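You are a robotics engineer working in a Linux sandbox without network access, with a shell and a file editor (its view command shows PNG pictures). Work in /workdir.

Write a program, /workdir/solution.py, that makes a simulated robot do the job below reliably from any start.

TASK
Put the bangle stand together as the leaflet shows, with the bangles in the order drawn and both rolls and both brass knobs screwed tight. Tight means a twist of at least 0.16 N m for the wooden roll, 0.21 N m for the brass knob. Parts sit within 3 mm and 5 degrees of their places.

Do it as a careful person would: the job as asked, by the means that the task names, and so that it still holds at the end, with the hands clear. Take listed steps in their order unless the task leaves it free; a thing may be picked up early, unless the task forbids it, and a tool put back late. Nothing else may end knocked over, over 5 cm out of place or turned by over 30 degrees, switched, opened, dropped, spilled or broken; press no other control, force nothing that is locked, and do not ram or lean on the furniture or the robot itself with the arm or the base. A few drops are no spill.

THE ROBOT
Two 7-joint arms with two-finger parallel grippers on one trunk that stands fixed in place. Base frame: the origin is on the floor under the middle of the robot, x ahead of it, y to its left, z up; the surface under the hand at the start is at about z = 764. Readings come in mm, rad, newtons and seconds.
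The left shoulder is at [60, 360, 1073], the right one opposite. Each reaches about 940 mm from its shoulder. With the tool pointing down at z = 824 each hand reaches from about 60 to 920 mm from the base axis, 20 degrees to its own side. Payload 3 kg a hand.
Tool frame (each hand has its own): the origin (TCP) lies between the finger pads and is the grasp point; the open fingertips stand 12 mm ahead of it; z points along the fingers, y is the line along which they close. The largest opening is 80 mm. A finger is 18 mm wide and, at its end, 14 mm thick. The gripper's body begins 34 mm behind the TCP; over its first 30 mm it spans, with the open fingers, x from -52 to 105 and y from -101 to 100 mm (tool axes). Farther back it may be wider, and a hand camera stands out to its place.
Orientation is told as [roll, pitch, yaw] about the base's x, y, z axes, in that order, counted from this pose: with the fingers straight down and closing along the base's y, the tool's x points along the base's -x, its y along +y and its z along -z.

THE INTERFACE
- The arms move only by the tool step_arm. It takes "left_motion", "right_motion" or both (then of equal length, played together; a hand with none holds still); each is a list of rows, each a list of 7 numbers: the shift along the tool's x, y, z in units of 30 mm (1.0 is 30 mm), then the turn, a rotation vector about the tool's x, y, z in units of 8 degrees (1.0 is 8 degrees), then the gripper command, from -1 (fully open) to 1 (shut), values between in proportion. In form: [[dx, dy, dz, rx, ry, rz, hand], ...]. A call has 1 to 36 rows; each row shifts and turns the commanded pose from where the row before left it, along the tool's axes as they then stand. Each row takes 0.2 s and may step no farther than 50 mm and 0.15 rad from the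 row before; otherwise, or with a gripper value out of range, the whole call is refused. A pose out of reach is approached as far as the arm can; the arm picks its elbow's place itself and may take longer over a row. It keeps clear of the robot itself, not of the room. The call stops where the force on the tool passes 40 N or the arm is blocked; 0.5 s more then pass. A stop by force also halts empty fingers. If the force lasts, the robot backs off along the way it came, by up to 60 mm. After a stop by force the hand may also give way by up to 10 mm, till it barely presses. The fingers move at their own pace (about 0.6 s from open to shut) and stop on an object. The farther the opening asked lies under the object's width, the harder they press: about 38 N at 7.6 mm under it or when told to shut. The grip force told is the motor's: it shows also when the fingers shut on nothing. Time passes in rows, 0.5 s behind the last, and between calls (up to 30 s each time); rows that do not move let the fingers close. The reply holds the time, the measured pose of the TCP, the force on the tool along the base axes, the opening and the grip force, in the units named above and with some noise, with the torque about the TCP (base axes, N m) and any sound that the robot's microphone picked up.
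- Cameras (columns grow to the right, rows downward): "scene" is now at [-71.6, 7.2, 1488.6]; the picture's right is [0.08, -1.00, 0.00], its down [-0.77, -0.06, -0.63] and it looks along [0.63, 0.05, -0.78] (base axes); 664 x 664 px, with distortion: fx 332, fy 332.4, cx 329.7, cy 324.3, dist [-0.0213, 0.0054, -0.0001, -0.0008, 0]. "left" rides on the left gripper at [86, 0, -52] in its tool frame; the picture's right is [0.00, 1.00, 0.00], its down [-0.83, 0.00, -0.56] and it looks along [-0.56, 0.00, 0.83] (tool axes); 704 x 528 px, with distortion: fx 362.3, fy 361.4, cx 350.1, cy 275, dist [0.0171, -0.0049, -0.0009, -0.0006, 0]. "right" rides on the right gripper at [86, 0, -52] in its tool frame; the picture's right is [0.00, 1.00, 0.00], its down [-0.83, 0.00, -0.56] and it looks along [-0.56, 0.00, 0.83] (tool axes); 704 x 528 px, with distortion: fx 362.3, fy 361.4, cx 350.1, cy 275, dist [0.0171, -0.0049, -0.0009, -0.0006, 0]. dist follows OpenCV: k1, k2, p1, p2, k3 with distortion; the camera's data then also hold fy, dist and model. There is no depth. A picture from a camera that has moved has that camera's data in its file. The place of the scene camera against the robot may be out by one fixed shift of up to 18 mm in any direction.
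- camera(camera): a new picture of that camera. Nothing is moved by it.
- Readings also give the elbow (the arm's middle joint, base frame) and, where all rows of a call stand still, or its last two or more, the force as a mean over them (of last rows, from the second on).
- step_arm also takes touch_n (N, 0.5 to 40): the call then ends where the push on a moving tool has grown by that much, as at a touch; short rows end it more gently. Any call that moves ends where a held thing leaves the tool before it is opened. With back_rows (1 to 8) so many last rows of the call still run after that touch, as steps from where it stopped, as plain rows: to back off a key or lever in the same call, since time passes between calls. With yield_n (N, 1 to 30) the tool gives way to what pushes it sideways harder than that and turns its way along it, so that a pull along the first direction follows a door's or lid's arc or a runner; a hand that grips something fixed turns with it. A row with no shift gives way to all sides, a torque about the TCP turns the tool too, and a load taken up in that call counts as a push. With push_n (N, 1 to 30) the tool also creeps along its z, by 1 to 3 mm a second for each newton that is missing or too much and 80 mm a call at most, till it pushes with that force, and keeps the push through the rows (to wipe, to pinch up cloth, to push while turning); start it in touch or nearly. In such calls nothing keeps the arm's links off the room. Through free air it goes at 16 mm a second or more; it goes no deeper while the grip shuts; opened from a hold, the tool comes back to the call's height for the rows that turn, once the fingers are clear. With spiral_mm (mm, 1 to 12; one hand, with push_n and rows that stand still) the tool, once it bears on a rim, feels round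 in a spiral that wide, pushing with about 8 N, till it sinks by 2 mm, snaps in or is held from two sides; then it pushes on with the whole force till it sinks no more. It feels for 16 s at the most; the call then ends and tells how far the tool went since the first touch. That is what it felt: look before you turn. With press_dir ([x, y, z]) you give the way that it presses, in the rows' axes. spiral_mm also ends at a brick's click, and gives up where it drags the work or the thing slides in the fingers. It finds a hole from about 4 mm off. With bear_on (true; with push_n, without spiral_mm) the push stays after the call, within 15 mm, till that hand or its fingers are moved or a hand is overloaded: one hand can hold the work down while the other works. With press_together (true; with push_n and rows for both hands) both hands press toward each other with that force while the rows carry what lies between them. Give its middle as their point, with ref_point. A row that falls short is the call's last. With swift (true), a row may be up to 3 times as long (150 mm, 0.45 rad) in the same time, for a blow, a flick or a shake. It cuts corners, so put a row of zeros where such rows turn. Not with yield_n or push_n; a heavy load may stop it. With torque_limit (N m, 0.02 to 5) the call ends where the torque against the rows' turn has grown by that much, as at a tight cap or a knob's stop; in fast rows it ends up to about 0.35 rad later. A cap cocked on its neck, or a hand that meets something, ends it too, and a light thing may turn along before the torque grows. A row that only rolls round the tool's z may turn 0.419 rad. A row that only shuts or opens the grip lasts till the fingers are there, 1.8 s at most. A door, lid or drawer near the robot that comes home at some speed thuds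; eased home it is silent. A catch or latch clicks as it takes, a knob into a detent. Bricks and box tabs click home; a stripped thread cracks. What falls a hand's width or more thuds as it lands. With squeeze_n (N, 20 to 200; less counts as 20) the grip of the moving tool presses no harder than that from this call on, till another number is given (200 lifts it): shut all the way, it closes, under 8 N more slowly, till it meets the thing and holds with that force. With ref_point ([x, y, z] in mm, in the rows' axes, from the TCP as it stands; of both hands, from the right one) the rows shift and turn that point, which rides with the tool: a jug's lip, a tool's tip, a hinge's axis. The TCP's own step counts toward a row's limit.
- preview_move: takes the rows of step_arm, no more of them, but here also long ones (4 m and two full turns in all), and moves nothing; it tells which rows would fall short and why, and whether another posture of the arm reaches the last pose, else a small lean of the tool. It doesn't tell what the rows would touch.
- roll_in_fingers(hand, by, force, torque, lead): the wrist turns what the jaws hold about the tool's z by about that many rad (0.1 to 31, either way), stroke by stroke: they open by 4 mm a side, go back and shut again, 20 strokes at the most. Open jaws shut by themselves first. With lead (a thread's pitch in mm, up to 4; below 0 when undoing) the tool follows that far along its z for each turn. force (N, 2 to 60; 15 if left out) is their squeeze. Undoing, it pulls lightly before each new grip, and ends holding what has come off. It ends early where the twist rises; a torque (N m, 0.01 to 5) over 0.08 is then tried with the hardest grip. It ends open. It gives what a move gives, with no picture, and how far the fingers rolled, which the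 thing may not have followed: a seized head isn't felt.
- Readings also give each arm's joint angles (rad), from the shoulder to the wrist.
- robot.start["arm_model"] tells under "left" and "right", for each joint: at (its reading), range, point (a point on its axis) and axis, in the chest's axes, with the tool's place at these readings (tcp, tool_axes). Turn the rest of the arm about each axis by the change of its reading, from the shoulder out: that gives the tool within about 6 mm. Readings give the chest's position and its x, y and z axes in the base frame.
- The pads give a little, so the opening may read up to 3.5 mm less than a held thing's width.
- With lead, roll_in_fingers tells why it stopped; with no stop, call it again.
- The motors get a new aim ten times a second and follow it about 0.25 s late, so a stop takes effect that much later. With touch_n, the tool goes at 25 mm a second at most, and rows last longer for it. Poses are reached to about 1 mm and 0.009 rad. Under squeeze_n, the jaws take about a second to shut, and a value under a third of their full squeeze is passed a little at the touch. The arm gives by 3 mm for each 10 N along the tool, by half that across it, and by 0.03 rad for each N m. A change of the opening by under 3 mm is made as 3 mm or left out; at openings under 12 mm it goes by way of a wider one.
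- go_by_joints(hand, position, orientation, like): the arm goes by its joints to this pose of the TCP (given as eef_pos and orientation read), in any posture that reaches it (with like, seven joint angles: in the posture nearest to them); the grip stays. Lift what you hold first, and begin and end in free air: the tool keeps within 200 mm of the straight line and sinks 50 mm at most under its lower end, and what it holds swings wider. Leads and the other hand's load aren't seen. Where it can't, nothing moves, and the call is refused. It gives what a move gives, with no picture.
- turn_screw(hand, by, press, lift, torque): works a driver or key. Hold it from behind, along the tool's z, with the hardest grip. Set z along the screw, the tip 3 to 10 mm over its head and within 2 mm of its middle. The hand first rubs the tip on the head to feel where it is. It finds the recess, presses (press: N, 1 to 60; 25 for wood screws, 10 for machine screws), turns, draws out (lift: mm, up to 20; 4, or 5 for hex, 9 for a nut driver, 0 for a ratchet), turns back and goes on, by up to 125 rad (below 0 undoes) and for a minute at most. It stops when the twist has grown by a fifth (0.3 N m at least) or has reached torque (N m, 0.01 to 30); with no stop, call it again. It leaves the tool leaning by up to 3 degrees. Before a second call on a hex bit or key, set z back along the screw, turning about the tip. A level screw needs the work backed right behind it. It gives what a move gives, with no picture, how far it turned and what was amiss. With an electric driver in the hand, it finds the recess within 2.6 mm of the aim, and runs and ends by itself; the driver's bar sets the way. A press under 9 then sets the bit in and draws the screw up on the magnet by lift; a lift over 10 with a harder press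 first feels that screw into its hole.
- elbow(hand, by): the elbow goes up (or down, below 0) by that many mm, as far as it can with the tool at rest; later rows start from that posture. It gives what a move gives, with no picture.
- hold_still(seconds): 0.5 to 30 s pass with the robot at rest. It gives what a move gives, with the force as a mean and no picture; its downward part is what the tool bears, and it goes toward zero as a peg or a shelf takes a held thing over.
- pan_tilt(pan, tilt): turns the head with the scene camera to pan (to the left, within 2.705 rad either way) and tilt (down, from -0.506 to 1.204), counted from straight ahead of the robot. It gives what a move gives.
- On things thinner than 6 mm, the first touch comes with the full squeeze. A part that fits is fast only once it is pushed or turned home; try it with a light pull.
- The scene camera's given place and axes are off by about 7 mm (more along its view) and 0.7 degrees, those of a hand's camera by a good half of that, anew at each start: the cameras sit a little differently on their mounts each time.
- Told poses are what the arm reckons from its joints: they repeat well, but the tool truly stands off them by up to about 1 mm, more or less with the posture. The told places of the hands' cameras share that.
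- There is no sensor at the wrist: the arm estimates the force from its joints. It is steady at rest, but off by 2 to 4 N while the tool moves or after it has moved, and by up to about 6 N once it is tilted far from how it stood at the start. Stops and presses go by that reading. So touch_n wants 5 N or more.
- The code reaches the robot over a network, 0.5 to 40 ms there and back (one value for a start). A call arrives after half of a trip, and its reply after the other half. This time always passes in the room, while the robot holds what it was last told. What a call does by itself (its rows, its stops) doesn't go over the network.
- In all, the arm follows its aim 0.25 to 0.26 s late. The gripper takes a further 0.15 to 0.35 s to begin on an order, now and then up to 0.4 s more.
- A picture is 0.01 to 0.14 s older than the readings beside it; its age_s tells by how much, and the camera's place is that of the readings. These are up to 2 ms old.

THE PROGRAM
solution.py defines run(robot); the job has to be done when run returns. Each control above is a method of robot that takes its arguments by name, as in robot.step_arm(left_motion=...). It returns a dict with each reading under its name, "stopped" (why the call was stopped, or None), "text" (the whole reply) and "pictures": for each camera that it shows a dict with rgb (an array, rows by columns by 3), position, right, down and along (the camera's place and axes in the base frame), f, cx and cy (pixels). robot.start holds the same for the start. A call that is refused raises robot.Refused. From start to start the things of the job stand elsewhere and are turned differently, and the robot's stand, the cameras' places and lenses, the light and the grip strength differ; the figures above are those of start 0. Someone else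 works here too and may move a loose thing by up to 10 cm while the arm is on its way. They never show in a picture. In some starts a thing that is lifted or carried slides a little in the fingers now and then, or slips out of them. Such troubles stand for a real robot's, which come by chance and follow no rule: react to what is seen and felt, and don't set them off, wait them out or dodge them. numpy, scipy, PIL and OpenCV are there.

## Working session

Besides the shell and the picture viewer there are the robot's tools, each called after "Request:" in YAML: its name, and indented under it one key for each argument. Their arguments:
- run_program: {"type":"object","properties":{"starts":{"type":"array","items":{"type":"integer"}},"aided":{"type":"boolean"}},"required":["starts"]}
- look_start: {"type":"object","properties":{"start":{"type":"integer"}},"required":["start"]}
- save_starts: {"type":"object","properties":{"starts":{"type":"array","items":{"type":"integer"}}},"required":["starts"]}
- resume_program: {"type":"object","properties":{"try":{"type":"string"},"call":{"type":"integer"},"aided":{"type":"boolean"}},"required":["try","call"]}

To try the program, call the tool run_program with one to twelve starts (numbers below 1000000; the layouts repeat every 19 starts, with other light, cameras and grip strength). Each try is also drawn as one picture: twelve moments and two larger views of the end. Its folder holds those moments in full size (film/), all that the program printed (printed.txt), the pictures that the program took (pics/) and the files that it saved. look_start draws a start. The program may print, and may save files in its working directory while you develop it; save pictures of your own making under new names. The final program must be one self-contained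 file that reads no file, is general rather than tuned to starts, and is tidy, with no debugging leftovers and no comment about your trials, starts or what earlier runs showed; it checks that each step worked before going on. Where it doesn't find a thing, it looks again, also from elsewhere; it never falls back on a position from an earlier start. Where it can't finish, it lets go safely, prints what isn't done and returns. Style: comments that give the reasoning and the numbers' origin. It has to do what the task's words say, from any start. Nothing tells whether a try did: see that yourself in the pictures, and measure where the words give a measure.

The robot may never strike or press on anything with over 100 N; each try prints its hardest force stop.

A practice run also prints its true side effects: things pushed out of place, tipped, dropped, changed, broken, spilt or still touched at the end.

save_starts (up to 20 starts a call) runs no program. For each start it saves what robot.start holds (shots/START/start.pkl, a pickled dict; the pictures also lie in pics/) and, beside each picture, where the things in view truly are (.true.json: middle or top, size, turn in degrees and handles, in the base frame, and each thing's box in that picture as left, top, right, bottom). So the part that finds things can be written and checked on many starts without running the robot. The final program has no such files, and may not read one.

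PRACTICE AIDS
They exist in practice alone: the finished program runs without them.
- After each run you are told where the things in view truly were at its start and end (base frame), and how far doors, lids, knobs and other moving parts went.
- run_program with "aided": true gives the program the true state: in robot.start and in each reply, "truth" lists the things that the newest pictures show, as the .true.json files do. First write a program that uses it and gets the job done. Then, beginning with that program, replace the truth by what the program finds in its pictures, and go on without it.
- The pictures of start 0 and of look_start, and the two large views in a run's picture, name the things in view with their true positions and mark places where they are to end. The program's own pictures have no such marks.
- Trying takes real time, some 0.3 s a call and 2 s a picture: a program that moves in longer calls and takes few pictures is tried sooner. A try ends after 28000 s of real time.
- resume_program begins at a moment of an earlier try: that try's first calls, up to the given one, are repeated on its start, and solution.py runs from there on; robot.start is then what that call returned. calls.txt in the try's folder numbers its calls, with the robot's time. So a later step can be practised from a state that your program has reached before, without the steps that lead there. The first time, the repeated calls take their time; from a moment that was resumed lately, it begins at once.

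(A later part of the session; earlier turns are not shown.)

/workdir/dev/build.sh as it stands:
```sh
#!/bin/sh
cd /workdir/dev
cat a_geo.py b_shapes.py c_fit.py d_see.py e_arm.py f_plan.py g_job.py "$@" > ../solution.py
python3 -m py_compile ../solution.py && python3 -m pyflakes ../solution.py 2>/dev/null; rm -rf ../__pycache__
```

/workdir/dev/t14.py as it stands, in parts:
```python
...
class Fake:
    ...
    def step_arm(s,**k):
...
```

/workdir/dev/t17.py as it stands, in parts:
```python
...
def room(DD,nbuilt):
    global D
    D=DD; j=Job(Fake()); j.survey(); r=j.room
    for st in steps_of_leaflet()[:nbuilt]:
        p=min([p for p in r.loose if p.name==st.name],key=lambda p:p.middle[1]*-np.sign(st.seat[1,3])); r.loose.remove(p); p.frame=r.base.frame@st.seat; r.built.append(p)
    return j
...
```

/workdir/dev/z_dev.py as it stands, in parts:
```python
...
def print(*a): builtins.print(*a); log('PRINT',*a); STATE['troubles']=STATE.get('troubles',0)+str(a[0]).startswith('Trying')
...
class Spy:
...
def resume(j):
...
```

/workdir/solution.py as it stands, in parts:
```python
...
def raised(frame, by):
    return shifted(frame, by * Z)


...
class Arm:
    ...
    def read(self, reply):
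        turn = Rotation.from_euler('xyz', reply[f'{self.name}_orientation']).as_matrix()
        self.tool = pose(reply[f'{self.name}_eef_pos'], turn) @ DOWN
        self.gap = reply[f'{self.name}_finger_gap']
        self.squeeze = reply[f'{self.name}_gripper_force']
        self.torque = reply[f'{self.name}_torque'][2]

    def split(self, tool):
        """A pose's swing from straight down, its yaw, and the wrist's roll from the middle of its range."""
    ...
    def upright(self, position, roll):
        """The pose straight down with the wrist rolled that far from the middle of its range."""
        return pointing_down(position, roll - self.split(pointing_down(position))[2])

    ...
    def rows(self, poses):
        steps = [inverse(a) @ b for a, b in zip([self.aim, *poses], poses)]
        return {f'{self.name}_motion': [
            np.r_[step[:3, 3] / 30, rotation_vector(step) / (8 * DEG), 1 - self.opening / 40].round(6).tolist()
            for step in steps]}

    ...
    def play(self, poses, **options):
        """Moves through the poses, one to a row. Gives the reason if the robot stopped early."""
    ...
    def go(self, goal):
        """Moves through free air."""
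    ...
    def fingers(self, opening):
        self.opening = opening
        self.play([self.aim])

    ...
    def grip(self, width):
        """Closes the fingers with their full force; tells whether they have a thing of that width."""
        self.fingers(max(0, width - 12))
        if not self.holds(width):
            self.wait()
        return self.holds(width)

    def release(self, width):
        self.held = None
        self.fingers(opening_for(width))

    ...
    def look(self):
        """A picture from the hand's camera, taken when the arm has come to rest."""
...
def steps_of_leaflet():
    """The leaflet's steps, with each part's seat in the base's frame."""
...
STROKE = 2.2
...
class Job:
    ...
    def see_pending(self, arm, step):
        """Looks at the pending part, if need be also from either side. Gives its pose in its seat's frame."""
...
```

```bash
cd /workdir/runs/026_start268; grep -n "" log.txt | awk -F'[][ ]' '{ if ($2+0>=826 && $2+0<=940) print }' | cut -c1-230; grep -n "WIDTH =" /workdir/dev/*.py
```

```text
1370:[826 1112]    . l 1 4s  [599.5, 24.4, 889.3] F [-0.8, 0.0, 0.1] Tz -0.06 g 27.2 23.7 q [0.5, 0.5, 0.1, 1.9, -0.0, 0.8, 1.4]  
1371:[827 1116]    . l 10 27s {'push_n': 15, 'torque_limit': 0.3} [599.8, 24.6, 884.5] F [-6.3, 5.3, 14.8] Tz -0.03 g 27.2 24.4 q [-0.1, 0.6, 0.7, 1.9, -0.6, 0.8, -2.1]  
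1372:[828 1119]    . l 13 20s {'push_n': 18, 'torque_limit': 0.3} [600.2, 24.4, 884.4] F [-3.9, 2.9, 17.0] Tz 0.11 g 27.2 23.6 q [-0.2, 0.7, 0.8, 1.8, -0.6, 0.9, -2.6]  
1373:[829 1121]    . l 1 9s  [600.2, 24.4, 884.5] F [-0.3, -0.2, 0.6] Tz -0.01 g 39.2 0.1 q [-0.2, 0.7, 0.8, 1.9, -0.6, 0.9, -2.6]  
1374:[830 1122]    . l 1 1s  [600.1, 24.4, 890.5] F [-1.0, 0.7, 0.6] Tz -0.18 g 39.2 0.0 q [-0.2, 0.7, 0.8, 1.8, -0.6, 0.9, -2.6]  
1375:[831 1123]    . l 1 1s  [600.2, 24.5, 899.4] F [-0.6, 1.0, -1.1] Tz -0.06 g 39.2 0.1 q [-0.2, 0.7, 0.8, 1.8, -0.6, 0.9, -2.6]  
1376:[832 1125]    . l 11 3s  [600.0, 24.2, 899.7] F [-2.2, -0.3, -0.4] Tz -0.2 g 39.2 0.0 q [0.5, 0.5, 0.0, 1.9, -0.0, 0.8, 1.4]  
1377:[833 1126]    . l 1 1s  [600.0, 24.4, 899.6] F [-1.7, -0.2, -0.3] Tz -0.17 g 39.2 0.0 q [0.5, 0.5, 0.1, 1.9, -0.0, 0.8, 1.4]  
1378:[834 1126]   look 105 l[600.0, 24.4, 899.6] sw[0.0, 0.0] roll2.20
1379:[834 1126]     fit1 base+roll+roll+bar 0.59 moved[0.2, -0.7, -1.5] 0.2deg base@[597.8, -34.0, 787.5] lean0.1 err[0.8, -1.0, -1.5] tilt0 yaw-93.0 hd-2.5
1380:[834 1126]     fit1 roll+roll 0.74 moved[0.3, 0.2, 0.3] 0.4deg base@[598.1, -33.7, 787.8] lean0.1 err[1.1, -0.7, -1.2] tilt0 yaw-93.0 hd-2.9
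1381:[834 1126]     fit1 base+roll+roll+bar 0.56 moved[6.2, -1.2, -1.4] 6.1deg base@[597.7, -33.9, 787.6] lean0.1 err[0.7, -0.9, -1.4] tilt0 yaw-93.0 hd-2.5
1382:[834 1126]     fit1 roll+roll 0.74 moved[0.3, 0.2, 0.3] 0.4deg base@[598.1, -33.7, 787.8] lean0.1 err[1.1, -0.7, -1.2] tilt0 yaw-93.0 hd-2.9
1383:[834 1126]     fit1  0.42 moved[-0.1, 0.1, -1.1] 0.8deg knob@[600.8, 24.3, 881.6] lean0.7 err[0.8, -0.7, -0.4] tilt0 yaw-31.0 
1384:[834 1126]  ONSTAND knob [-0.2, -0.0, 1.2] lean0.8 screwed37.60
1385:[835 1128]    . l 1 3s  [600.0, 24.3, 889.0] F [0.5, 0.2, 1.7] Tz 0.0 g 39.2 0.1 q [0.5, 0.5, 0.1, 1.9, -0.0, 0.8, 1.4]  
1386:[836 1129]    . l 1 3s  [600.1, 24.3, 888.5] F [0.7, 1.1, 1.6] Tz -0.06 g 27.0 24.5 q [0.5, 0.5, 0.1, 1.9, -0.0, 0.8, 1.4]  
1387:[837 1130]    . l 1 4s  [597.1, 26.2, 888.5] F [3.2, 1.1, 0.8] Tz 0.04 g 27.0 24.3 q [0.5, 0.5, 0.1, 1.9, -0.0, 0.8, 1.4]  
1388:[838 1133]    . l 36 17s {'push_n': 18, 'torque_limit': 0.3} [596.9, 26.3, 884.4] F [-2.1, 0.8, 3.1] Tz -0.12 g 26.0 23.5 q [0.5, 0.5, 0.1, 1.9, -0.1, 0.8, 1.2] stopped in row 8 (left hand): the torque grew by the amount aske
1389:[839 1134]    . l 1 4s  [598.1, 26.4, 884.6] F [-0.7, 0.4, 2.4] Tz 0.0 g 39.0 0.1 q [0.5, 0.5, 0.1, 1.9, -0.1, 0.8, 1.2]  
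1390:[840 1135]    . l 4 2s  [598.0, 26.4, 884.6] F [-0.7, 0.4, 2.4] Tz 0.0 g 39.0 0.1 q [0.5, 0.5, 0.1, 1.9, -0.1, 0.8, 1.2]  
1391:[841 1136]    . l 1 1s  [599.4, 26.2, 898.0] F [0.8, 0.4, 0.9] Tz -0.25 g 39.0 0.1 q [0.5, 0.5, 0.1, 1.9, -0.1, 0.8, 1.2]  
1392:[842 1137]    . l 1 1s  [599.1, 26.4, 897.8] F [0.7, 0.5, 0.8] Tz -0.22 g 39.0 0.0 q [0.5, 0.5, 0.1, 1.9, -0.1, 0.8, 1.2]  
1393:[843 1137]   look 106 l[599.1, 26.4, 897.8] sw[0.0, 0.0] roll1.93
1394:[843 1137]     fit1 base+roll+roll+bar 0.65 moved[-1.6, 2.7, -1.6] 1.3deg base@[596.5, -31.0, 787.4] lean0.2 err[1.5, -0.0, -1.6] tilt0 yaw-92.0 hd-1.6
1395:[843 1137]     fit1 roll+roll 0.66 moved[-0.3, -0.4, 0.7] 0.2deg base@[596.2, -31.4, 788.0] lean0.2 err[1.2, -0.4, -1.0] tilt0 yaw-92.0 hd-1.9
1396:[843 1137]     fit1 base+roll+roll+bar 0.63 moved[4.4, 2.1, -1.6] 7.2deg base@[596.5, -31.1, 787.4] lean0.2 err[1.5, -0.1, -1.6] tilt0 yaw-92.0 hd-1.7
1397:[843 1137]     fit1 roll+roll 0.66 moved[-0.3, -0.4, 0.7] 0.2deg base@[596.2, -31.4, 788.0] lean0.2 err[1.2, -0.4, -1.0] tilt0 yaw-92.0 hd-1.9
1398:[843 1137]     fit1  0.48 moved[-0.1, -0.1, -0.1] 0.7deg knob@[597.7, 26.6, 881.8] lean0.6 err[0.7, -0.4, -0.2] tilt0 yaw-36.0 
1399:[843 1137]  ONSTAND knob [-0.2, -0.1, 1.1] lean0.7 screwed37.88
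1400:[844 1138]    . l 1 2s  [598.5, 26.3, 888.1] F [0.3, 0.9, 1.7] Tz -0.03 g 39.0 0.1 q [0.5, 0.5, 0.1, 1.9, -0.1, 0.8, 1.2]  
1401:[845 1139]    . l 1 3s  [598.6, 26.6, 887.6] F [-1.0, 2.3, 2.5] Tz 0.01 g 26.5 24.1 q [0.5, 0.5, 0.1, 1.9, -0.1, 0.8, 1.2]  
1402:[846 1141]    . l 4 6s {'push_n': 20} [598.9, 26.6, 887.1] F [-7.5, 4.7, 18.8] Tz 0.06 g 26.5 24.2 q [0.5, 0.5, 0.1, 1.9, -0.1, 0.8, 1.2]  
1403:[847 1142]    . l 4 6s {'push_n': 20} [599.0, 26.5, 885.6] F [-5.8, 5.2, 19.2] Tz -0.01 g 26.5 23.9 q [0.5, 0.5, 0.1, 1.9, -0.1, 0.8, 1.1]  
1404:[848 1143]    . l 4 7s {'push_n': 20} [599.2, 26.5, 884.5] F [-4.6, 5.6, 20.6] Tz 0.18 g 26.0 24.6 q [0.4, 0.5, 0.1, 1.9, -0.1, 0.8, 1.1]  
1405:[849 1145]    . l 4 8s {'push_n': 20} [599.4, 26.4, 884.4] F [-5.3, 5.5, 20.8] Tz 0.28 g 26.0 24.4 q [0.4, 0.5, 0.1, 1.9, -0.1, 0.8, 1.1]  
1406:[850 1146]    . l 4 7s {'push_n': 20} [599.9, 26.2, 884.2] F [-4.0, 3.7, 19.9] Tz 0.25 g 26.2 23.9 q [0.4, 0.5, 0.1, 1.9, -0.1, 0.8, 1.1]  
1407:[851 1147]    . l 4 7s {'push_n': 20} [599.9, 26.1, 884.2] F [-1.1, 2.8, 19.9] Tz 0.19 g 26.5 24.0 q [0.4, 0.5, 0.1, 1.9, -0.1, 0.8, 1.0]  
1408:[852 1149]    . l 4 8s {'push_n': 20} [600.1, 26.0, 884.1] F [-1.5, 1.9, 19.9] Tz 0.27 g 26.8 24.5 q [0.4, 0.5, 0.1, 1.9, -0.1, 0.7, 1.0]  
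1409:[853 1150]    . l 4 8s {'push_n': 20} [600.2, 25.9, 884.1] F [-2.3, 3.9, 20.4] Tz 0.34 g 26.8 24.0 q [0.4, 0.5, 0.1, 1.9, -0.1, 0.8, 1.0]  
1410:[854 1152]    . l 1 9s  [600.1, 25.9, 884.2] F [0.6, 0.1, 0.5] Tz 0.0 g 38.8 0.0 q [0.4, 0.5, 0.1, 1.9, -0.1, 0.7, 1.0]  
1411:[855 1153]    . l 4 2s  [600.1, 25.9, 884.2] F [0.5, 0.2, 0.4] Tz -0.01 g 38.8 0.0 q [0.4, 0.5, 0.1, 1.9, -0.1, 0.7, 1.0]  
1412:[855 1153]  TWIST 0.35 zero 0.0
1413:[856 1154]    . l 1 2s  [598.1, 25.9, 886.6] F [-0.7, 1.6, 0.0] Tz -0.11 g 39.0 0.2 q [0.4, 0.5, 0.1, 1.9, -0.1, 0.8, 1.0]  
1414:[857 1155]    . l 1 4s  [600.3, 27.2, 897.9] F [-1.9, 1.7, -0.2] Tz -0.17 g 38.8 0.0 q [0.4, 0.5, 0.1, 1.9, -0.1, 0.8, 1.0]  
1415:[858 1156]    . l 2 1s  [600.7, 26.5, 899.2] F [0.5, 0.0, 1.1] Tz -0.15 g 38.8 0.0 q [0.5, 0.5, 0.1, 1.9, -0.0, 0.8, 1.4]  
1416:[859 1156]    . l 1 1s  [600.8, 26.6, 899.0] F [0.6, -0.2, 0.7] Tz -0.13 g 38.8 0.0 q [0.5, 0.5, 0.1, 1.9, -0.0, 0.8, 1.4]  
1417:[860 1156]   look 107 l[600.8, 26.6, 899.0] sw[0.0, 0.0] roll2.20
1418:[860 1156]     fit1 base+roll+roll+bar 0.64 moved[2.7, -5.1, -1.8] 0.9deg base@[599.0, -36.5, 787.2] lean0.5 err[1.0, -0.5, -1.8] tilt0 yaw-93.0 hd-2.7
1419:[860 1156]     fit1 roll+roll 0.78 moved[0.6, 0.8, 0.3] 0.0deg base@[599.6, -35.7, 787.5] lean0.5 err[1.6, 0.3, -1.5] tilt0 yaw-93.0 hd-2.7
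1420:[860 1156]     fit1 base+roll+roll+bar 0.30 moved[4.4, -5.4, -0.9] 1.3deg base@[594.6, -36.4, 788.1] lean0.1 err[-3.4, -0.4, -0.9] tilt0 yaw-93.0 hd-6.6
1421:[860 1156]     fit1  0.43 moved[0.7, 0.1, -0.3] 0.4deg knob@[602.3, 22.5, 880.9] lean0.5 err[1.3, 0.5, -1.1] tilt0 yaw-39.0 
1422:[860 1156]  ONSTAND knob [0.7, 0.1, 0.9] lean0.4 screwed38.12
1423:[861 1158]    . l 1 2s  [602.6, 23.6, 888.3] F [-2.2, 0.6, 1.5] Tz -0.15 g 38.8 0.1 q [0.5, 0.5, 0.1, 1.9, -0.0, 0.8, 1.4]  
1424:[862 1159]    . l 1 4s  [602.8, 23.1, 888.2] F [-2.1, 1.2, 1.3] Tz -0.15 g 27.5 24.4 q [0.5, 0.5, 0.1, 1.9, -0.0, 0.8, 1.4]  
1425:[863 1160]    . l 1 4s  [599.5, 25.2, 888.2] F [-0.6, 1.4, 2.0] Tz -0.08 g 27.5 24.3 q [0.5, 0.5, 0.1, 1.9, -0.0, 0.8, 1.4]  
1426:[864 1162]    . l 36 9s {'push_n': 18, 'torque_limit': 0.3} [599.3, 25.0, 884.3] F [-0.8, 0.1, 2.7] Tz -0.08 g 26.5 23.6 q [0.5, 0.5, 0.1, 1.9, -0.1, 0.8, 1.2] stopped in row 7 (left hand): the torque grew by the amount asked
1427:[865 1163]    . l 1 4s  [600.4, 24.8, 884.1] F [0.3, -0.7, 1.2] Tz 0.01 g 38.5 0.1 q [0.5, 0.5, 0.1, 1.9, -0.1, 0.8, 1.2]  
1428:[866 1164]    . l 4 1s  [600.4, 24.9, 884.2] F [0.2, -0.7, 1.2] Tz 0.01 g 38.5 0.1 q [0.5, 0.5, 0.1, 1.9, -0.1, 0.8, 1.2]  
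1429:[867 1165]    . l 1 1s  [600.8, 24.9, 896.8] F [0.4, 0.8, 1.0] Tz -0.15 g 38.5 0.1 q [0.5, 0.5, 0.1, 1.9, -0.1, 0.8, 1.2]  
1430:[868 1166]    . l 1 1s  [600.9, 24.6, 897.0] F [0.4, 0.7, 1.1] Tz -0.16 g 38.5 0.1 q [0.5, 0.5, 0.1, 1.9, -0.1, 0.8, 1.2]  
1431:[869 1166]   look 108 l[600.9, 24.6, 897.0] sw[-0.0, -0.0] roll1.99
1432:[869 1166]     fit1 base+roll+roll+bar 0.63 moved[-2.7, 2.0, -1.7] 1.0deg base@[597.0, -33.7, 787.3] lean0.3 err[1.0, 0.3, -1.7] tilt0 yaw-92.0 hd-1.7
1433:[869 1166]     fit1 roll+roll 0.69 moved[-0.0, -0.3, 0.6] 0.1deg base@[597.0, -34.0, 787.9] lean0.2 err[1.0, -0.0, -1.1] tilt0 yaw-92.0 hd-1.9
1434:[869 1166]     fit1 base+roll+roll+bar 0.60 moved[3.3, 1.4, -1.6] 6.9deg base@[597.0, -33.7, 787.4] lean0.3 err[1.0, 0.3, -1.6] tilt0 yaw-92.0 hd-1.7
1435:[869 1166]     fit1 roll+roll 0.71 moved[-0.2, -0.4, 0.7] 0.2deg base@[596.8, -34.1, 788.1] lean0.2 err[0.8, -0.1, -0.9] tilt0 yaw-92.0 hd-2.0
1436:[869 1166]     fit1  0.53 moved[0.8, 0.4, -0.2] 0.4deg knob@[599.2, 24.5, 881.1] lean0.3 err[1.2, 0.5, -0.9] tilt0 yaw-38.0 
1437:[869 1166]  ONSTAND knob [0.7, 0.3, 0.6] lean0.4 screwed38.34
1438:[870 1167]    . l 1 2s  [599.7, 24.0, 887.5] F [0.2, -0.6, 1.4] Tz -0.05 g 38.5 0.1 q [0.5, 0.5, 0.1, 1.9, -0.1, 0.8, 1.2]  
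1439:[871 1168]    . l 1 4s  [599.8, 24.2, 887.3] F [0.2, -0.3, 1.6] Tz -0.04 g 26.5 24.0 q [0.5, 0.5, 0.1, 1.9, -0.1, 0.8, 1.2]  
1440:[872 1170]    . l 4 6s {'push_n': 20} [600.2, 24.2, 884.8] F [-7.1, 5.3, 18.9] Tz -0.08 g 26.5 23.6 q [0.5, 0.5, 0.1, 1.9, -0.1, 0.8, 1.2]  
1441:[873 1171]    . l 4 7s {'push_n': 20} [600.7, 23.9, 884.3] F [-4.8, 3.4, 18.2] Tz -0.02 g 26.2 23.7 q [0.5, 0.5, 0.1, 1.9, -0.1, 0.8, 1.2]  
1442:[874 1172]    . l 4 7s {'push_n': 20} [600.9, 23.9, 884.2] F [-6.1, 3.9, 19.6] Tz 0.06 g 26.2 24.4 q [0.5, 0.5, 0.1, 1.9, -0.1, 0.8, 1.2]  
1443:[875 1174]    . l 4 7s {'push_n': 20} [601.1, 23.8, 884.2] F [-4.2, 3.8, 19.1] Tz 0.1 g 26.2 24.0 q [0.5, 0.5, 0.1, 1.9, -0.1, 0.8, 1.1]  
1444:[876 1175]    . l 4 5s {'push_n': 20} [601.4, 24.1, 884.5] F [-5.7, 3.7, 19.1] Tz 0.17 g 26.2 24.5 q [0.4, 0.5, 0.1, 1.9, -0.1, 0.8, 1.1]  
1445:[877 1176]    . l 4 6s {'push_n': 20} [601.6, 24.0, 884.5] F [-5.6, 4.1, 20.2] Tz 0.11 g 26.2 23.2 q [0.4, 0.5, 0.1, 1.9, -0.1, 0.8, 1.1]  
1446:[878 1178]    . l 4 6s {'push_n': 20} [601.6, 23.9, 884.4] F [-2.8, 2.9, 20.2] Tz 0.13 g 26.2 24.2 q [0.4, 0.5, 0.1, 1.9, -0.1, 0.8, 1.1]  
1447:[879 1179]    . l 4 7s {'push_n': 20} [601.8, 23.7, 884.1] F [-3.4, 3.5, 20.5] Tz 0.05 g 26.5 23.3 q [0.4, 0.5, 0.1, 1.9, -0.1, 0.8, 1.0]  
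1448:[880 1181]    . l 1 8s  [601.7, 23.7, 884.1] F [-0.3, -0.2, -0.1] Tz -0.09 g 38.5 0.1 q [0.4, 0.5, 0.1, 1.9, -0.1, 0.7, 1.0]  
1449:[881 1182]    . l 4 2s  [601.7, 23.7, 884.2] F [-0.5, -0.3, -0.1] Tz -0.09 g 38.5 0.2 q [0.4, 0.5, 0.1, 1.9, -0.1, 0.7, 1.0]  
1450:[881 1182]  TWIST 0.21 zero 0.01
1451:[882 1183]    . l 1 1s  [599.9, 24.3, 886.5] F [0.1, -0.3, 1.2] Tz -0.14 g 38.5 0.0 q [0.4, 0.5, 0.1, 1.9, -0.1, 0.8, 1.0]  
1452:[883 1184]    . l 1 1s  [601.8, 23.4, 897.5] F [0.6, 0.4, 0.5] Tz -0.15 g 38.5 0.0 q [0.4, 0.5, 0.1, 1.9, -0.1, 0.8, 1.0]  
1453:[884 1185]    . l 2 1s  [601.7, 23.2, 897.4] F [-2.7, 0.7, -0.1] Tz 0.0 g 38.5 0.1 q [0.5, 0.5, 0.1, 1.9, -0.0, 0.8, 1.4]  
1454:[885 1186]    . l 1 1s  [601.7, 23.3, 897.2] F [-2.6, 1.0, 0.0] Tz 0.03 g 38.5 0.0 q [0.5, 0.5, 0.1, 1.9, -0.0, 0.8, 1.4]  
1455:[886 1186]   look 109 l[601.7, 23.3, 897.2] sw[-0.0, 0.0] roll2.19
1456:[886 1186]     fit1 base+roll+roll+bar 0.57 moved[0.8, -2.3, -1.5] 0.4deg base@[597.8, -36.3, 787.5] lean0.1 err[0.8, -0.3, -1.5] tilt0 yaw-93.0 hd-2.2
1457:[886 1186]     fit1 roll+roll 0.82 moved[0.7, 0.5, 0.1] 0.2deg base@[598.5, -35.8, 787.7] lean0.1 err[1.5, 0.2, -1.3] tilt0 yaw-93.0 hd-2.5
1458:[886 1186]     fit1 base+roll+roll+bar 0.53 moved[6.6, -3.6, -1.3] 5.6deg base@[597.5, -37.1, 787.7] lean0.1 err[0.5, -1.1, -1.3] tilt0 yaw-93.0 hd-2.3
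1459:[886 1186]     fit1 roll+roll 0.79 moved[0.6, 1.0, 0.2] 0.3deg base@[598.1, -36.1, 787.9] lean0.1 err[1.1, -0.1, -1.1] tilt0 yaw-93.0 hd-2.6
1460:[886 1186]     fit1  0.47 moved[0.2, 1.0, 0.1] 0.2deg knob@[601.1, 23.2, 881.1] lean0.1 err[1.1, 1.2, -0.9] tilt0 yaw-39.0 
1461:[886 1186]  ONSTAND knob [0.2, 1.0, 0.8] lean0.2 screwed38.58
1462:[887 1187]    . l 1 2s  [600.8, 23.2, 887.9] F [-0.8, 0.6, -0.7] Tz 0.11 g 38.5 0.1 q [0.5, 0.5, 0.1, 1.9, -0.0, 0.8, 1.4]  
1463:[888 1188]    . l 1 4s  [600.9, 23.1, 888.1] F [-1.0, -0.2, 0.5] Tz 0.08 g 27.2 23.8 q [0.5, 0.5, 0.1, 1.9, -0.0, 0.8, 1.4]  
1464:[889 1189]    . l 1 4s  [598.9, 24.9, 888.0] F [1.4, -2.3, 0.6] Tz 0.09 g 27.2 23.7 q [0.5, 0.5, 0.1, 1.9, -0.0, 0.8, 1.4]  
1465:[890 1199]    . l 36 45s {'push_n': 18, 'torque_limit': 0.3} [599.8, 23.6, 884.3] F [-1.9, 0.0, 2.1] Tz -0.04 g 26.8 23.8 q [0.3, 0.5, 0.3, 1.9, -0.2, 0.8, 0.3] stopped in row 34 (left hand): the torque grew by the amount ask
1466:[891 1201]    . l 1 5s  [599.7, 23.5, 884.2] F [-0.7, 0.2, 1.3] Tz 0.01 g 38.5 0.0 q [0.3, 0.5, 0.3, 1.9, -0.2, 0.8, 0.3]  
1467:[892 1202]    . l 4 1s  [599.8, 23.6, 884.3] F [-0.6, 0.2, 1.3] Tz 0.01 g 38.5 0.0 q [0.3, 0.5, 0.3, 1.9, -0.2, 0.8, 0.3]  
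1468:[893 1203]    . l 1 1s  [600.3, 23.5, 897.0] F [0.9, 1.2, 1.1] Tz -0.15 g 38.5 0.1 q [0.3, 0.5, 0.3, 1.9, -0.2, 0.8, 0.3]  
1469:[894 1203]    . l 1 1s  [600.4, 23.5, 896.9] F [0.8, 1.0, 1.1] Tz -0.16 g 38.5 0.2 q [0.3, 0.5, 0.3, 1.9, -0.2, 0.8, 0.3]  
1470:[895 1203]   look 110 l[600.4, 23.5, 896.9] sw[-0.0, -0.0] roll0.92
1471:[895 1203]     fit1 base+roll+roll+bar 0.63 moved[-3.3, -1.5, -0.9] 0.7deg base@[595.2, -37.3, 788.1] lean0.4 err[0.2, -1.3, -0.9] tilt0 yaw-92.0 hd-1.8
1472:[895 1203]     fit1 roll+roll 0.72 moved[0.1, 0.1, 0.5] 0.1deg base@[595.2, -37.1, 788.6] lean0.4 err[0.2, -1.1, -0.4] tilt0 yaw-92.0 hd-1.9
1473:[895 1203]     fit1 base+roll+roll+bar 0.62 moved[2.8, -2.1, -0.9] 6.6deg base@[595.2, -37.2, 788.1] lean0.4 err[0.2, -1.2, -0.9] tilt0 yaw-92.0 hd-1.8
1474:[895 1203]     fit1 roll+roll 0.71 moved[0.1, 0.1, 0.5] 0.1deg base@[595.2, -37.1, 788.6] lean0.4 err[0.2, -1.1, -0.4] tilt0 yaw-92.0 hd-1.9
1475:[895 1203]     fit1  0.50 moved[-0.7, 0.7, -0.1] 0.0deg knob@[596.1, 22.0, 881.6] lean0.4 err[-0.9, -0.0, -0.4] tilt0 yaw-39.0 
1476:[895 1203]  ONSTAND knob [-0.7, 0.7, 0.6] lean0.0 screwed39.85
1477:[896 1205]    . l 1 1s  [596.7, 21.6, 888.0] F [-0.1, 0.7, -0.2] Tz -0.08 g 38.5 0.1 q [0.3, 0.5, 0.3, 1.9, -0.2, 0.8, 0.3]  
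1478:[897 1206]    . l 1 4s  [596.6, 21.5, 887.6] F [0.1, 0.8, -0.1] Tz -0.03 g 26.8 24.0 q [0.3, 0.5, 0.3, 1.9, -0.2, 0.8, 0.3]  
1479:[898 1207]    . l 4 6s {'push_n': 20} [597.6, 21.3, 884.6] F [-2.1, 3.5, 16.8] Tz -0.04 g 27.0 23.8 q [0.3, 0.5, 0.3, 1.9, -0.2, 0.8, 0.2]  
1480:[899 1209]    . l 4 6s {'push_n': 20} [597.8, 21.1, 884.2] F [-0.2, 1.8, 20.1] Tz 0.09 g 27.0 23.9 q [0.3, 0.5, 0.3, 1.9, -0.2, 0.8, 0.2]  
1481:[900 1210]    . l 4 7s {'push_n': 20} [598.1, 21.0, 884.1] F [-1.4, 1.4, 20.1] Tz 0.14 g 27.0 23.8 q [0.3, 0.5, 0.3, 1.9, -0.2, 0.8, 0.2]  
1482:[901 1211]    . l 4 6s {'push_n': 20} [598.3, 20.8, 884.2] F [-1.6, 1.7, 20.9] Tz 0.16 g 27.2 23.6 q [0.3, 0.5, 0.3, 1.9, -0.2, 0.8, 0.2]  
1483:[902 1213]    . l 4 7s {'push_n': 20} [598.6, 20.5, 884.2] F [-1.2, 0.2, 21.4] Tz 0.02 g 27.2 23.4 q [0.3, 0.5, 0.3, 1.9, -0.2, 0.8, 0.1]  
1484:[903 1214]    . l 4 7s {'push_n': 20} [598.7, 20.4, 884.2] F [1.1, 0.0, 19.8] Tz 0.08 g 27.5 23.8 q [0.3, 0.5, 0.3, 1.9, -0.2, 0.8, 0.1]  
1485:[904 1215]    . l 4 6s {'push_n': 20} [598.7, 20.4, 884.2] F [1.4, 2.0, 20.3] Tz 0.06 g 27.5 23.4 q [0.3, 0.5, 0.3, 1.9, -0.2, 0.8, 0.1]  
1486:[905 1217]    . l 4 7s {'push_n': 20} [598.7, 20.1, 884.0] F [1.9, 1.1, 20.6] Tz 0.13 g 27.5 24.4 q [0.3, 0.5, 0.3, 1.9, -0.2, 0.8, 0.0]  
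1487:[906 1218]    . l 1 6s  [598.6, 20.2, 884.0] F [0.9, 0.6, 2.0] Tz -0.13 g 39.5 0.1 q [0.3, 0.5, 0.3, 1.9, -0.2, 0.8, 0.0]  
1488:[907 1219]    . l 4 2s  [598.6, 20.2, 884.1] F [0.8, 0.6, 1.9] Tz -0.13 g 39.5 0.0 q [0.3, 0.5, 0.3, 1.9, -0.2, 0.8, 0.0]  
1489:[907 1219]  TWIST 0.22 zero 0.01
1490:[908 1220]    . l 1 1s  [596.3, 22.1, 887.8] F [0.0, 1.5, 0.0] Tz -0.28 g 39.5 0.0 q [0.3, 0.5, 0.3, 1.9, -0.2, 0.8, 0.0]  
1491:[909 1221]    . l 1 1s  [598.7, 19.7, 898.0] F [-0.5, 0.5, 2.7] Tz -0.26 g 39.5 0.0 q [0.3, 0.5, 0.3, 1.9, -0.2, 0.8, 0.0]  
1492:[910 1222]    . l 4 2s  [598.4, 19.5, 897.4] F [-1.1, 1.0, 0.7] Tz -0.18 g 39.5 0.1 q [0.5, 0.5, 0.1, 1.9, -0.0, 0.8, 1.4]  
1493:[911 1223]    . l 1 1s  [598.7, 20.1, 897.3] F [-0.7, 2.1, 0.7] Tz -0.11 g 39.5 0.0 q [0.5, 0.5, 0.1, 1.9, -0.0, 0.8, 1.4]  
1494:[912 1223]   look 111 l[598.7, 20.1, 897.3] sw[0.0, 0.0] roll2.20
1495:[912 1223]     fit1 base+roll+roll+bar 0.58 moved[-0.9, -1.5, -1.3] 0.3deg base@[594.4, -38.7, 787.7] lean0.0 err[-0.6, -2.7, -1.3] tilt0 yaw-92.0 hd-1.7
1496:[912 1223]     fit1 roll+roll 0.72 moved[0.6, 1.6, 0.2] 0.4deg base@[595.0, -37.1, 788.0] lean0.0 err[-0.0, -1.1, -1.0] tilt0 yaw-92.0 hd-2.0
1497:[912 1223]     fit1 base+roll+roll+bar 0.52 moved[5.0, -3.1, -1.1] 6.4deg base@[594.2, -40.0, 787.9] lean0.0 err[-0.8, -4.0, -1.1] tilt0 yaw-92.0 hd-1.6
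1498:[912 1223]     fit1 roll+roll 0.56 moved[-0.1, 0.5, 0.1] 0.1deg base@[594.1, -39.4, 788.0] lean0.0 err[-0.9, -3.4, -1.0] tilt0 yaw-92.0 hd-1.6
1499:[912 1223]     fit1  0.46 moved[0.5, 0.6, 0.1] 0.5deg knob@[597.5, 21.5, 881.3] lean0.5 err[0.5, -0.5, -0.7] tilt0 yaw-39.0 
1500:[912 1223]  ONSTAND knob [0.4, 0.6, 0.7] lean0.5 screwed40.09
1501:[913 1225]    . l 1 2s  [597.5, 21.2, 887.5] F [0.9, 2.1, 1.2] Tz -0.09 g 39.5 0.0 q [0.5, 0.5, 0.1, 1.9, -0.0, 0.8, 1.4]  
1502:[914 1226]    . l 1 4s  [597.5, 21.2, 887.6] F [0.4, 2.4, 1.3] Tz -0.13 g 27.5 24.4 q [0.5, 0.5, 0.1, 1.9, -0.0, 0.8, 1.4]  
1503:[915 1226]    . l 1 4s  [596.6, 24.0, 887.8] F [2.4, -0.6, 1.1] Tz -0.15 g 27.5 23.7 q [0.5, 0.5, 0.1, 1.9, -0.0, 0.8, 1.4]  
1504:[916 1230]    . l 36 15s {'push_n': 18, 'torque_limit': 0.3} [597.6, 24.5, 884.3] F [-4.0, 0.4, 2.1] Tz -0.26 g 26.5 24.3 q [0.5, 0.5, 0.1, 1.9, -0.1, 0.8, 1.2] stopped in row 8 (left hand): the torque grew by the amount aske
1505:[917 1231]    . l 1 6s  [598.5, 24.6, 884.4] F [-2.5, 0.2, 0.5] Tz -0.17 g 39.5 0.1 q [0.5, 0.5, 0.1, 1.9, -0.1, 0.8, 1.2]  
1506:[918 1232]    . l 4 2s  [598.5, 24.6, 884.4] F [-2.5, 0.2, 0.6] Tz -0.18 g 39.5 0.0 q [0.5, 0.5, 0.1, 1.9, -0.1, 0.8, 1.2]  
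1507:[919 1233]    . l 1 2s  [598.8, 24.9, 897.3] F [-0.3, 0.9, -0.2] Tz -0.23 g 39.5 0.0 q [0.5, 0.5, 0.1, 1.9, -0.1, 0.8, 1.2]  
1508:[920 1234]    . l 1 1s  [599.1, 24.6, 897.4] F [-0.3, 1.0, -0.2] Tz -0.22 g 39.5 0.0 q [0.5, 0.5, 0.1, 1.9, -0.1, 0.8, 1.2]  
1509:[921 1234]   look 112 l[599.1, 24.6, 897.4] sw[0.0, 0.0] roll1.94
1510:[921 1234]     fit1 base+roll+roll+bar 0.53 moved[-0.9, 2.3, -1.6] 1.3deg base@[594.1, -34.8, 787.4] lean0.3 err[1.1, -5.8, -1.6] tilt0 yaw-91.0 hd-0.8
1511:[921 1234]     fit1 roll+roll 0.17 moved[-1.4, 0.0, 0.0] 0.3deg base@[592.7, -34.8, 787.4] lean0.3 err[-0.3, -5.8, -1.6] tilt0 yaw-91.0 hd-0.5
1512:[921 1234]     fit1 base+roll+roll+bar 0.47 moved[3.9, 6.3, -0.7] 7.3deg base@[592.8, -30.2, 788.3] lean0.2 err[-0.2, -1.2, -0.7] tilt0 yaw-91.0 hd-0.7
1513:[921 1234]     fit1 roll+roll 0.67 moved[0.8, 0.7, -0.0] 0.3deg base@[593.6, -29.6, 788.2] lean0.2 err[0.6, -0.6, -0.8] tilt0 yaw-91.0 hd-1.0
1514:[921 1234]     fit1  0.19 moved[0.2, 0.9, 1.6] 0.2deg knob@[594.7, 24.2, 882.3] lean0.5 err[0.7, -4.8, 0.3] tilt0 yaw-38.0 
1515:[922 1235]    . l 1 2s  [599.2, 24.8, 927.1] F [0.3, 1.1, 1.3] Tz -0.18 g 39.5 0.0 q [0.5, 0.4, 0.1, 1.9, -0.1, 0.9, 1.2]  
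1516:[923 1236]    . l 1 1s  [582.1, 49.4, 927.0] F [1.4, 1.6, 0.0] Tz 0.03 g 39.5 0.1 q [0.4, 0.4, 0.1, 2.0, -0.0, 0.8, 1.2]  
1517:[924 1236]    . l 1 1s  [582.1, 49.3, 927.3] F [0.5, 1.3, 0.6] Tz 0.01 g 39.5 0.0 q [0.4, 0.4, 0.1, 2.0, -0.1, 0.8, 1.2]  
1518:[925 1236]   look 113 l[582.1, 49.3, 927.3] sw[0.0, -0.0] roll1.92
1519:[925 1236]     fit1 base+roll+roll+bar 0.59 moved[-1.7, 5.0, -0.6] 0.2deg base@[592.4, -29.9, 788.4] lean0.1 err[-0.6, -0.9, -0.6] tilt0 yaw-91.0 hd-0.7
1520:[925 1236]     fit1 roll+roll 0.60 moved[0.9, 0.4, 0.1] 0.3deg base@[593.3, -29.5, 788.5] lean0.1 err[0.3, -0.5, -0.5] tilt0 yaw-91.0 hd-1.0
1521:[925 1236]     fit1 base+roll+roll+bar 0.53 moved[4.2, 4.5, -0.4] 6.0deg base@[592.2, -30.0, 788.6] lean0.1 err[-0.8, -1.0, -0.4] tilt0 yaw-91.0 hd-0.8
1522:[925 1236]     fit1 roll+roll 0.60 moved[1.0, 0.4, 0.1] 0.2deg base@[593.3, -29.6, 788.7] lean0.1 err[0.3, -0.6, -0.3] tilt0 yaw-91.0 hd-1.0
1523:[925 1236]     fit1  0.53 moved[-0.4, -0.0, -1.0] 0.1deg knob@[594.1, 28.4, 880.8] lean0.2 err[0.1, -0.6, -1.2] tilt0 yaw-38.0 
1524:[926 1238]    . l 1 1s  [598.6, 25.0, 928.0] F [0.1, 2.1, 1.1] Tz -0.12 g 39.5 0.1 q [0.5, 0.4, 0.1, 1.9, -0.1, 0.8, 1.2]  
1525:[927 1238]    . l 1 1s  [599.1, 24.0, 897.4] F [1.0, 3.2, 1.0] Tz -0.12 g 39.5 0.0 q [0.5, 0.5, 0.1, 1.9, -0.1, 0.8, 1.2]  
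1526:[927 1238]  ONSTAND knob [-0.4, -0.0, -0.3] lean0.1 screwed40.35
1527:[928 1239]    . l 1 1s  [593.9, 28.6, 887.7] F [0.6, 1.6, 2.4] Tz -0.05 g 39.5 0.1 q [0.5, 0.5, 0.1, 1.9, -0.1, 0.8, 1.2]  
1528:[929 1240]    . l 1 4s  [594.1, 28.8, 887.2] F [1.3, 1.6, 1.6] Tz -0.09 g 26.5 24.2 q [0.5, 0.5, 0.1, 1.9, -0.1, 0.8, 1.2]  
1529:[930 1242]    . l 4 6s {'push_n': 20} [594.8, 29.0, 885.1] F [-6.0, 7.2, 18.1] Tz 0.11 g 26.5 23.9 q [0.5, 0.5, 0.1, 1.9, -0.1, 0.8, 1.2]  
1530:[931 1243]    . l 4 7s {'push_n': 20} [595.1, 28.9, 884.3] F [-6.3, 5.3, 21.5] Tz 0.36 g 26.2 23.3 q [0.5, 0.5, 0.1, 1.9, -0.1, 0.7, 1.2]  
1531:[932 1245]    . l 1 6s  [595.6, 29.0, 884.1] F [-1.3, 0.2, 1.9] Tz 0.01 g 39.2 0.1 q [0.5, 0.5, 0.1, 1.9, -0.1, 0.7, 1.2]  
1532:[933 1246]    . l 4 2s  [595.5, 28.9, 884.2] F [-1.2, 0.1, 1.9] Tz 0.01 g 39.2 0.0 q [0.5, 0.5, 0.1, 1.9, -0.1, 0.7, 1.2]  
1533:[933 1246]  TWIST 0.44 zero -0.18
1534:[934 1247]    . l 1 1s  [594.3, 28.3, 887.7] F [0.4, -0.6, 1.1] Tz -0.17 g 39.2 0.1 q [0.5, 0.5, 0.1, 1.9, -0.1, 0.8, 1.1]  
1535:[935 1248]    . l 1 1s  [596.2, 29.6, 897.2] F [0.6, 0.1, 1.3] Tz -0.11 g 39.2 0.0 q [0.5, 0.5, 0.1, 1.9, -0.1, 0.8, 1.2]  
1536:[936 1248]    . l 1 1s  [596.1, 29.7, 896.9] F [0.6, 0.1, 1.5] Tz -0.1 g 39.2 0.0 q [0.5, 0.5, 0.1, 1.9, -0.1, 0.8, 1.2]  
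1537:[937 1248]   look 114 l[596.1, 29.7, 896.9] sw[-0.0, 0.0] roll1.89
1538:[937 1248]     fit1 base+roll+roll+bar 0.68 moved[1.4, 0.6, -1.8] 0.3deg base@[594.7, -28.9, 787.2] lean0.3 err[1.7, 0.1, -1.8] tilt0 yaw-91.0 hd-1.1
1539:[937 1248]     fit1 roll+roll 0.65 moved[-0.2, -0.0, 0.3] 0.4deg base@[594.4, -28.9, 787.5] lean0.3 err[1.4, 0.1, -1.5] tilt0 yaw-91.0 hd-1.5
1540:[937 1248]     fit1 base+roll+roll+bar 0.53 moved[5.8, -0.8, -0.9] 6.1deg base@[593.1, -29.8, 788.1] lean0.2 err[0.1, -0.8, -0.9] tilt0 yaw-91.0 hd-0.9
1541:[937 1248]     fit1 roll+roll 0.66 moved[0.8, 0.5, 0.0] 0.2deg base@[593.9, -29.3, 788.1] lean0.2 err[0.9, -0.3, -0.9] tilt0 yaw-91.0 hd-1.1
1542:[937 1248]     fit1  0.48 moved[-0.2, -0.3, 1.3] 0.3deg knob@[595.4, 28.9, 881.3] lean0.3 err[0.4, -0.1, -0.7] tilt0 yaw-39.0 
1543:[937 1248]  ONSTAND knob [-0.2, -0.4, 1.3] lean0.3 screwed40.41
1544:[937 1248] PRINT The left knob took twists of 0.34 0.21 0.22 0.44 N m.
1545:[937 1248] DONE base@[594.4, -28.9, 787.5] lean0.3 err[1.4, 0.1, -1.5] tilt0 yaw-91.0 | knob@[595.6, 29.2, 880.0] lean0.3 err[0.6, 0.2, -2.0] tilt0 yaw-39.0
1546:[937 1248] STEP knob right real 3702
1547:[938 1250]    . l 1 2s  [596.2, 29.0, 920.5] F [-0.1, -0.4, 1.8] Tz -0.17 g 39.2 0.1 q [0.5, 0.4, 0.1, 1.9, -0.1, 0.8, 1.2]  
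1548:[939 1253]    . l 13 4s  [327.6, 477.6, 1080.5] F [-2.2, -0.6, 0.3] Tz -0.23 g 39.2 0.1 q [0.0, -0.9, -0.4, 2.8, -0.3, 1.3, -0.1]  
1549:[940 1254]    . l 1 1s  [330.8, 480.9, 1080.3] F [-1.1, 0.4, 0.8] Tz -0.19 g 39.2 0.1 q [0.0, -0.9, -0.4, 2.8, -0.3, 1.3, -0.1]  
/workdir/dev/f_plan.py:8:WIDTH = {'roll': 42, 'bangle': 59, 'bar': 32, 'knob': 28}
```

```bash
cd /workdir/dev; cp ../solution.py final_d80e.py
cat > x_twist.py <<'EOF'


def yaws():
    return ' '.join(f"{t['name'][-4:]}{t['centre']}y{t['yaw']}" for t in STATE['truth'] or [] if t['name'].endswith(('knob','base','bar')) and t['centre'][2]>785)
def rd(arm,tag=''):
    rep=arm.robot.step_arm(**arm.rows([arm.aim]*3)); arm.read(rep)
    print(tag,'z',round(arm.tool[2,3],2),'aim',round(arm.aim[2,3],2),'F',rep[arm.name+'_wrist_force'],'T',rep[arm.name+'_torque'],'g',arm.gap,arm.squeeze,'roll',round(arm.split(arm.tool)[2],3))
def run(robot):
    j=STATE['job']=Job(Spy(robot)); resume(j)
    arm=j.arms[0]; step=steps_of_leaflet()[9]; part=j.room.pending
    print(part.name, part.frame[:3,3])
    j.see_pending(arm,step); print(yaws())
    top=part.frame[:3,3].copy()
    # axial slip
    arm.go(arm.upright(top+20*Z,STROKE)); rd(arm,'open'); arm.grip(28); rd(arm,'gripped')
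    for i in range(18):
        arm.play([raised(arm.aim,-1)]); rd(arm,f'down{i}')
    rd(arm,'rest'); rd(arm,'rest')
    arm.aim=arm.tool; arm.release(28); rd(arm,'released')
    arm.go(arm.upright(top+27*Z,STROKE)); j.see_pending(arm,step); print(yaws())
    # where the open tips meet the bar
    arm.fingers(33)
    arm.go(arm.upright(top+17*Z,STROKE)); rd(arm,'open33')
    for i in range(9):
        arm.play([raised(arm.aim,-1)]); rd(arm,f'down{i}')
    arm.go(arm.upright(top+27*Z,STROKE)); arm.fingers(39); j.see_pending(arm,step); print(yaws())
    arm.go(arm.upright(part.frame[:3,3]+16*Z,1.0))
    rep=robot.roll_in_fingers(hand='left',by=1.0,force=15,torque=0.3,lead=1.25); print(rep['text']); arm.read(rep); arm.aim=arm.tool
    arm.opening=round(arm.gap); arm.go(raised(arm.tool,12)); arm.look(); print(yaws())
EOF
echo "026_start268 105 9 900" > resume.txt; ./build.sh z_dev.py x_twist.py
```

```text
(no output)
```

Request:
resume_program:
  try: "026_start268"
  call: 834
  aided: true

```text
start 268: the program crashed; ended at 1183 s after 50 calls; force stops 0; side effects: none; picture: runs/033_start268/film.png
truly, at the start (base frame, mm): bangle stand base middle [595.0, -30.0, 789.0], turned -90.0 degrees; top bar middle [719.0, -66.0, 779.0], turned -105.0 degrees; red bangle middle [610.0, -210.0, 780.0], turned -90.0 degrees; yellow bangle middle [520.0, 245.0, 780.0], turned -90.0 degrees; green bangle middle [469.0, -352.0, 780.0], turned 70.0 degrees; blue bangle middle [610.0, 150.0, 780.0], turned -90.0 degrees; white bangle middle [445.0, -175.0, 777.0], turned -88.0 degrees; purple bangle middle [615.0, 245.0, 780.0], turned -90.0 degrees; wooden roll middle [772.0, 74.0, 794.0], turned 157.0 degrees; wooden roll middle [765.0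, -249.0, 794.0], turned 133.0 degrees; brass knob middle [705.0, 220.0, 783.0], turned -90.0 degrees; brass knob middle [705.0, -280.0, 783.0], turned -90.0 degrees; bangle stand kit board middle [630.0, -30.0, 768.0], turned -90.0 degrees; rubber mallet middle [710.0, -500.0, 793.0], turned 6.0 degrees; right tool box catch middle [688.0, -677.0, 896.0], turned to 0.0 degrees (shut 0.0, open 100.0)
truly, at the end (base frame, mm): bangle stand base middle [602.0, -29.0, 789.0], turned -96.0 degrees; top bar middle [722.0, -67.0, 779.0], turned -105.0 degrees; red bangle middle [608.0, 34.0, 800.0], turned -132.0 degrees; yellow bangle middle [609.0, 34.0, 814.0], turned -169.0 degrees; green bangle middle [609.0, 34.0, 828.0], turned 151.0 degrees; blue bangle middle [596.0, -81.0, 800.0], turned -134.0 degrees; white bangle middle [596.0, -81.0, 814.0], turned 6.0 degrees; purple bangle middle [597.0, -82.0, 828.0], turned 177.0 degrees; wooden roll middle [607.0, 29.0, 838.0], turned -136.0 degrees; wooden roll middle [596.0, -86.0, 838.0], turned 166.0 degrees; brass knob middle [607.0, 29.0, 882.0], turned 10.0 degrees; brass knob middle [706.0, -280.0, 783.0], turned -90.0 degrees; bangle stand kit board middle [631.0, -30.0, 768.0], turned -90.0 degrees; bangle stand leaflet middle [943.0, 92.0, 897.0], turned -86.0 degrees; yellow t-shirt middle [426.0, -678.0, 775.0], its own corners (two of the hem, then the upper outer ends) [[536.0, -650.0, 777.0], [535.0, -725.0, 772.0], [456.0, -744.0, 773.0], [455.0, -614.0, 775.0]], the middle of its top edge [538.0, -673.0, 773.0], 29% lying open; right tool box catch middle [688.0, -677.0, 896.0], turned to 0.0 degrees (shut 0.0, open 100.0)
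truly, parts that move: right tool box catch turns from 0 (shut) to 100 (open) degrees: 0 at the start, 0 to 0 on the way, 0 at the end
 -0.17] g 27.0 24.0 roll 2.203
down3 z 890.3 aim 886.78 F [-2.1, 3.3, 8.3] T [-0.41, -0.04, -0.17] g 27.0 24.1 roll 2.203
down4 z 890.3 aim 885.78 F [-5.1, 4.0, 10.8] T [-0.35, 0.01, -0.15] g 27.0 24.5 roll 2.203
down5 z 890.3 aim 884.78 F [-2.4, 2.0, 11.9] T [-0.36, 0.03, -0.13] g 27.0 24.6 roll 2.2
down6 z 890.3 aim 883.78 F [-3.2, 4.1, 14.1] T [-0.33, 0.07, -0.13] g 27.0 23.8 roll 2.203
down7 z 890.3 aim 882.78 F [-3.7, 2.8, 15.8] T [-0.35, 0.07, -0.14] g 27.0 23.8 roll 2.202
down8 z 890.3 aim 881.78 F [-4.6, 4.8, 18.1] T [-0.31, 0.09, -0.14] g 27.0 23.9 roll 2.202
down9 z 890.2 aim 880.78 F [-5.0, 3.5, 19.7] T [-0.35, 0.06, -0.14] g 27.0 23.5 roll 2.202
down10 z 890.5 aim 879.78 F [-5.6, 3.8, 21.7] T [-0.34, 0.07, -0.14] g 27.0 24.4 roll 2.201
down11 z 890.5 aim 878.78 F [-6.2, 4.1, 23.6] T [-0.31, 0.08, -0.13] g 27.0 24.5 roll 2.201
down12 z 890.5 aim 877.78 F [-6.9, 4.5, 25.4] T [-0.31, 0.09, -0.14] g 27.0 23.9 roll 2.201
down13 z 890.4 aim 876.78 F [-5.0, 4.1, 26.9] T [-0.31, 0.08, -0.14] g 27.0 23.4 roll 2.201
down14 z 890.2 aim 875.78 F [-5.5, 4.5, 28.7] T [-0.31, 0.1, -0.14] g 27.0 23.9 roll 2.2
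down15 z 890.2 aim 874.78 F [-6.2, 4.9, 30.7] T [-0.29, 0.11, -0.14] g 27.0 24.0 roll 2.2
down16 z 890.2 aim 873.78 F [-7.0, 5.2, 32.5] T [-0.26, 0.11, -0.14] g 27.0 24.2 roll 2.2
down17 z 890.2 aim 872.78 F [-7.5, 5.5, 34.5] T [-0.24, 0.14, -0.15] g 27.0 24.3 roll 2.2
rest z 890.2 aim 872.78 F [-7.2, 5.4, 34.3] T [-0.27, 0.14, -0.15] g 27.0 24.3 roll 2.201
rest z 890.1 aim 872.78 F [-6.8, 5.3, 34.0] T [-0.26, 0.15, -0.15] g 27.0 23.6 roll 2.2
released z 890.3 aim 890.1 F [-0.7, 1.4, 1.1] T [-0.27, 0.06, -0.12] g 39.0 0.1 roll 2.2
Traceback (most recent call last):
  File "solution.py", line 2024, in run
    arm.go(arm.upright(top+27*Z,STROKE)); j.see_pending(arm,step); print(yaws())
                                          ~~~~~~~~~~~~~^^^^^^^^^^
  File "solution.py", line 1938, in g
    r=f(*a,**k)
  File "solution.py", line 1665, in see_pending
    self.see_stand(view, part.frame[:3, 3] if part.kind in TIGHT else None)
    ~~~~~~~~~~~~~~^^^^^^^^^^^^^^^^^^^^^^^^^^^^^^^^^^^^^^^^^^^^^^^^^^^^^^^^^
  File "solution.py", line 1372, in see_stand
    raise Trouble('the stand is not where it was')
<run_path>.Trouble: the stand is not where it was
```

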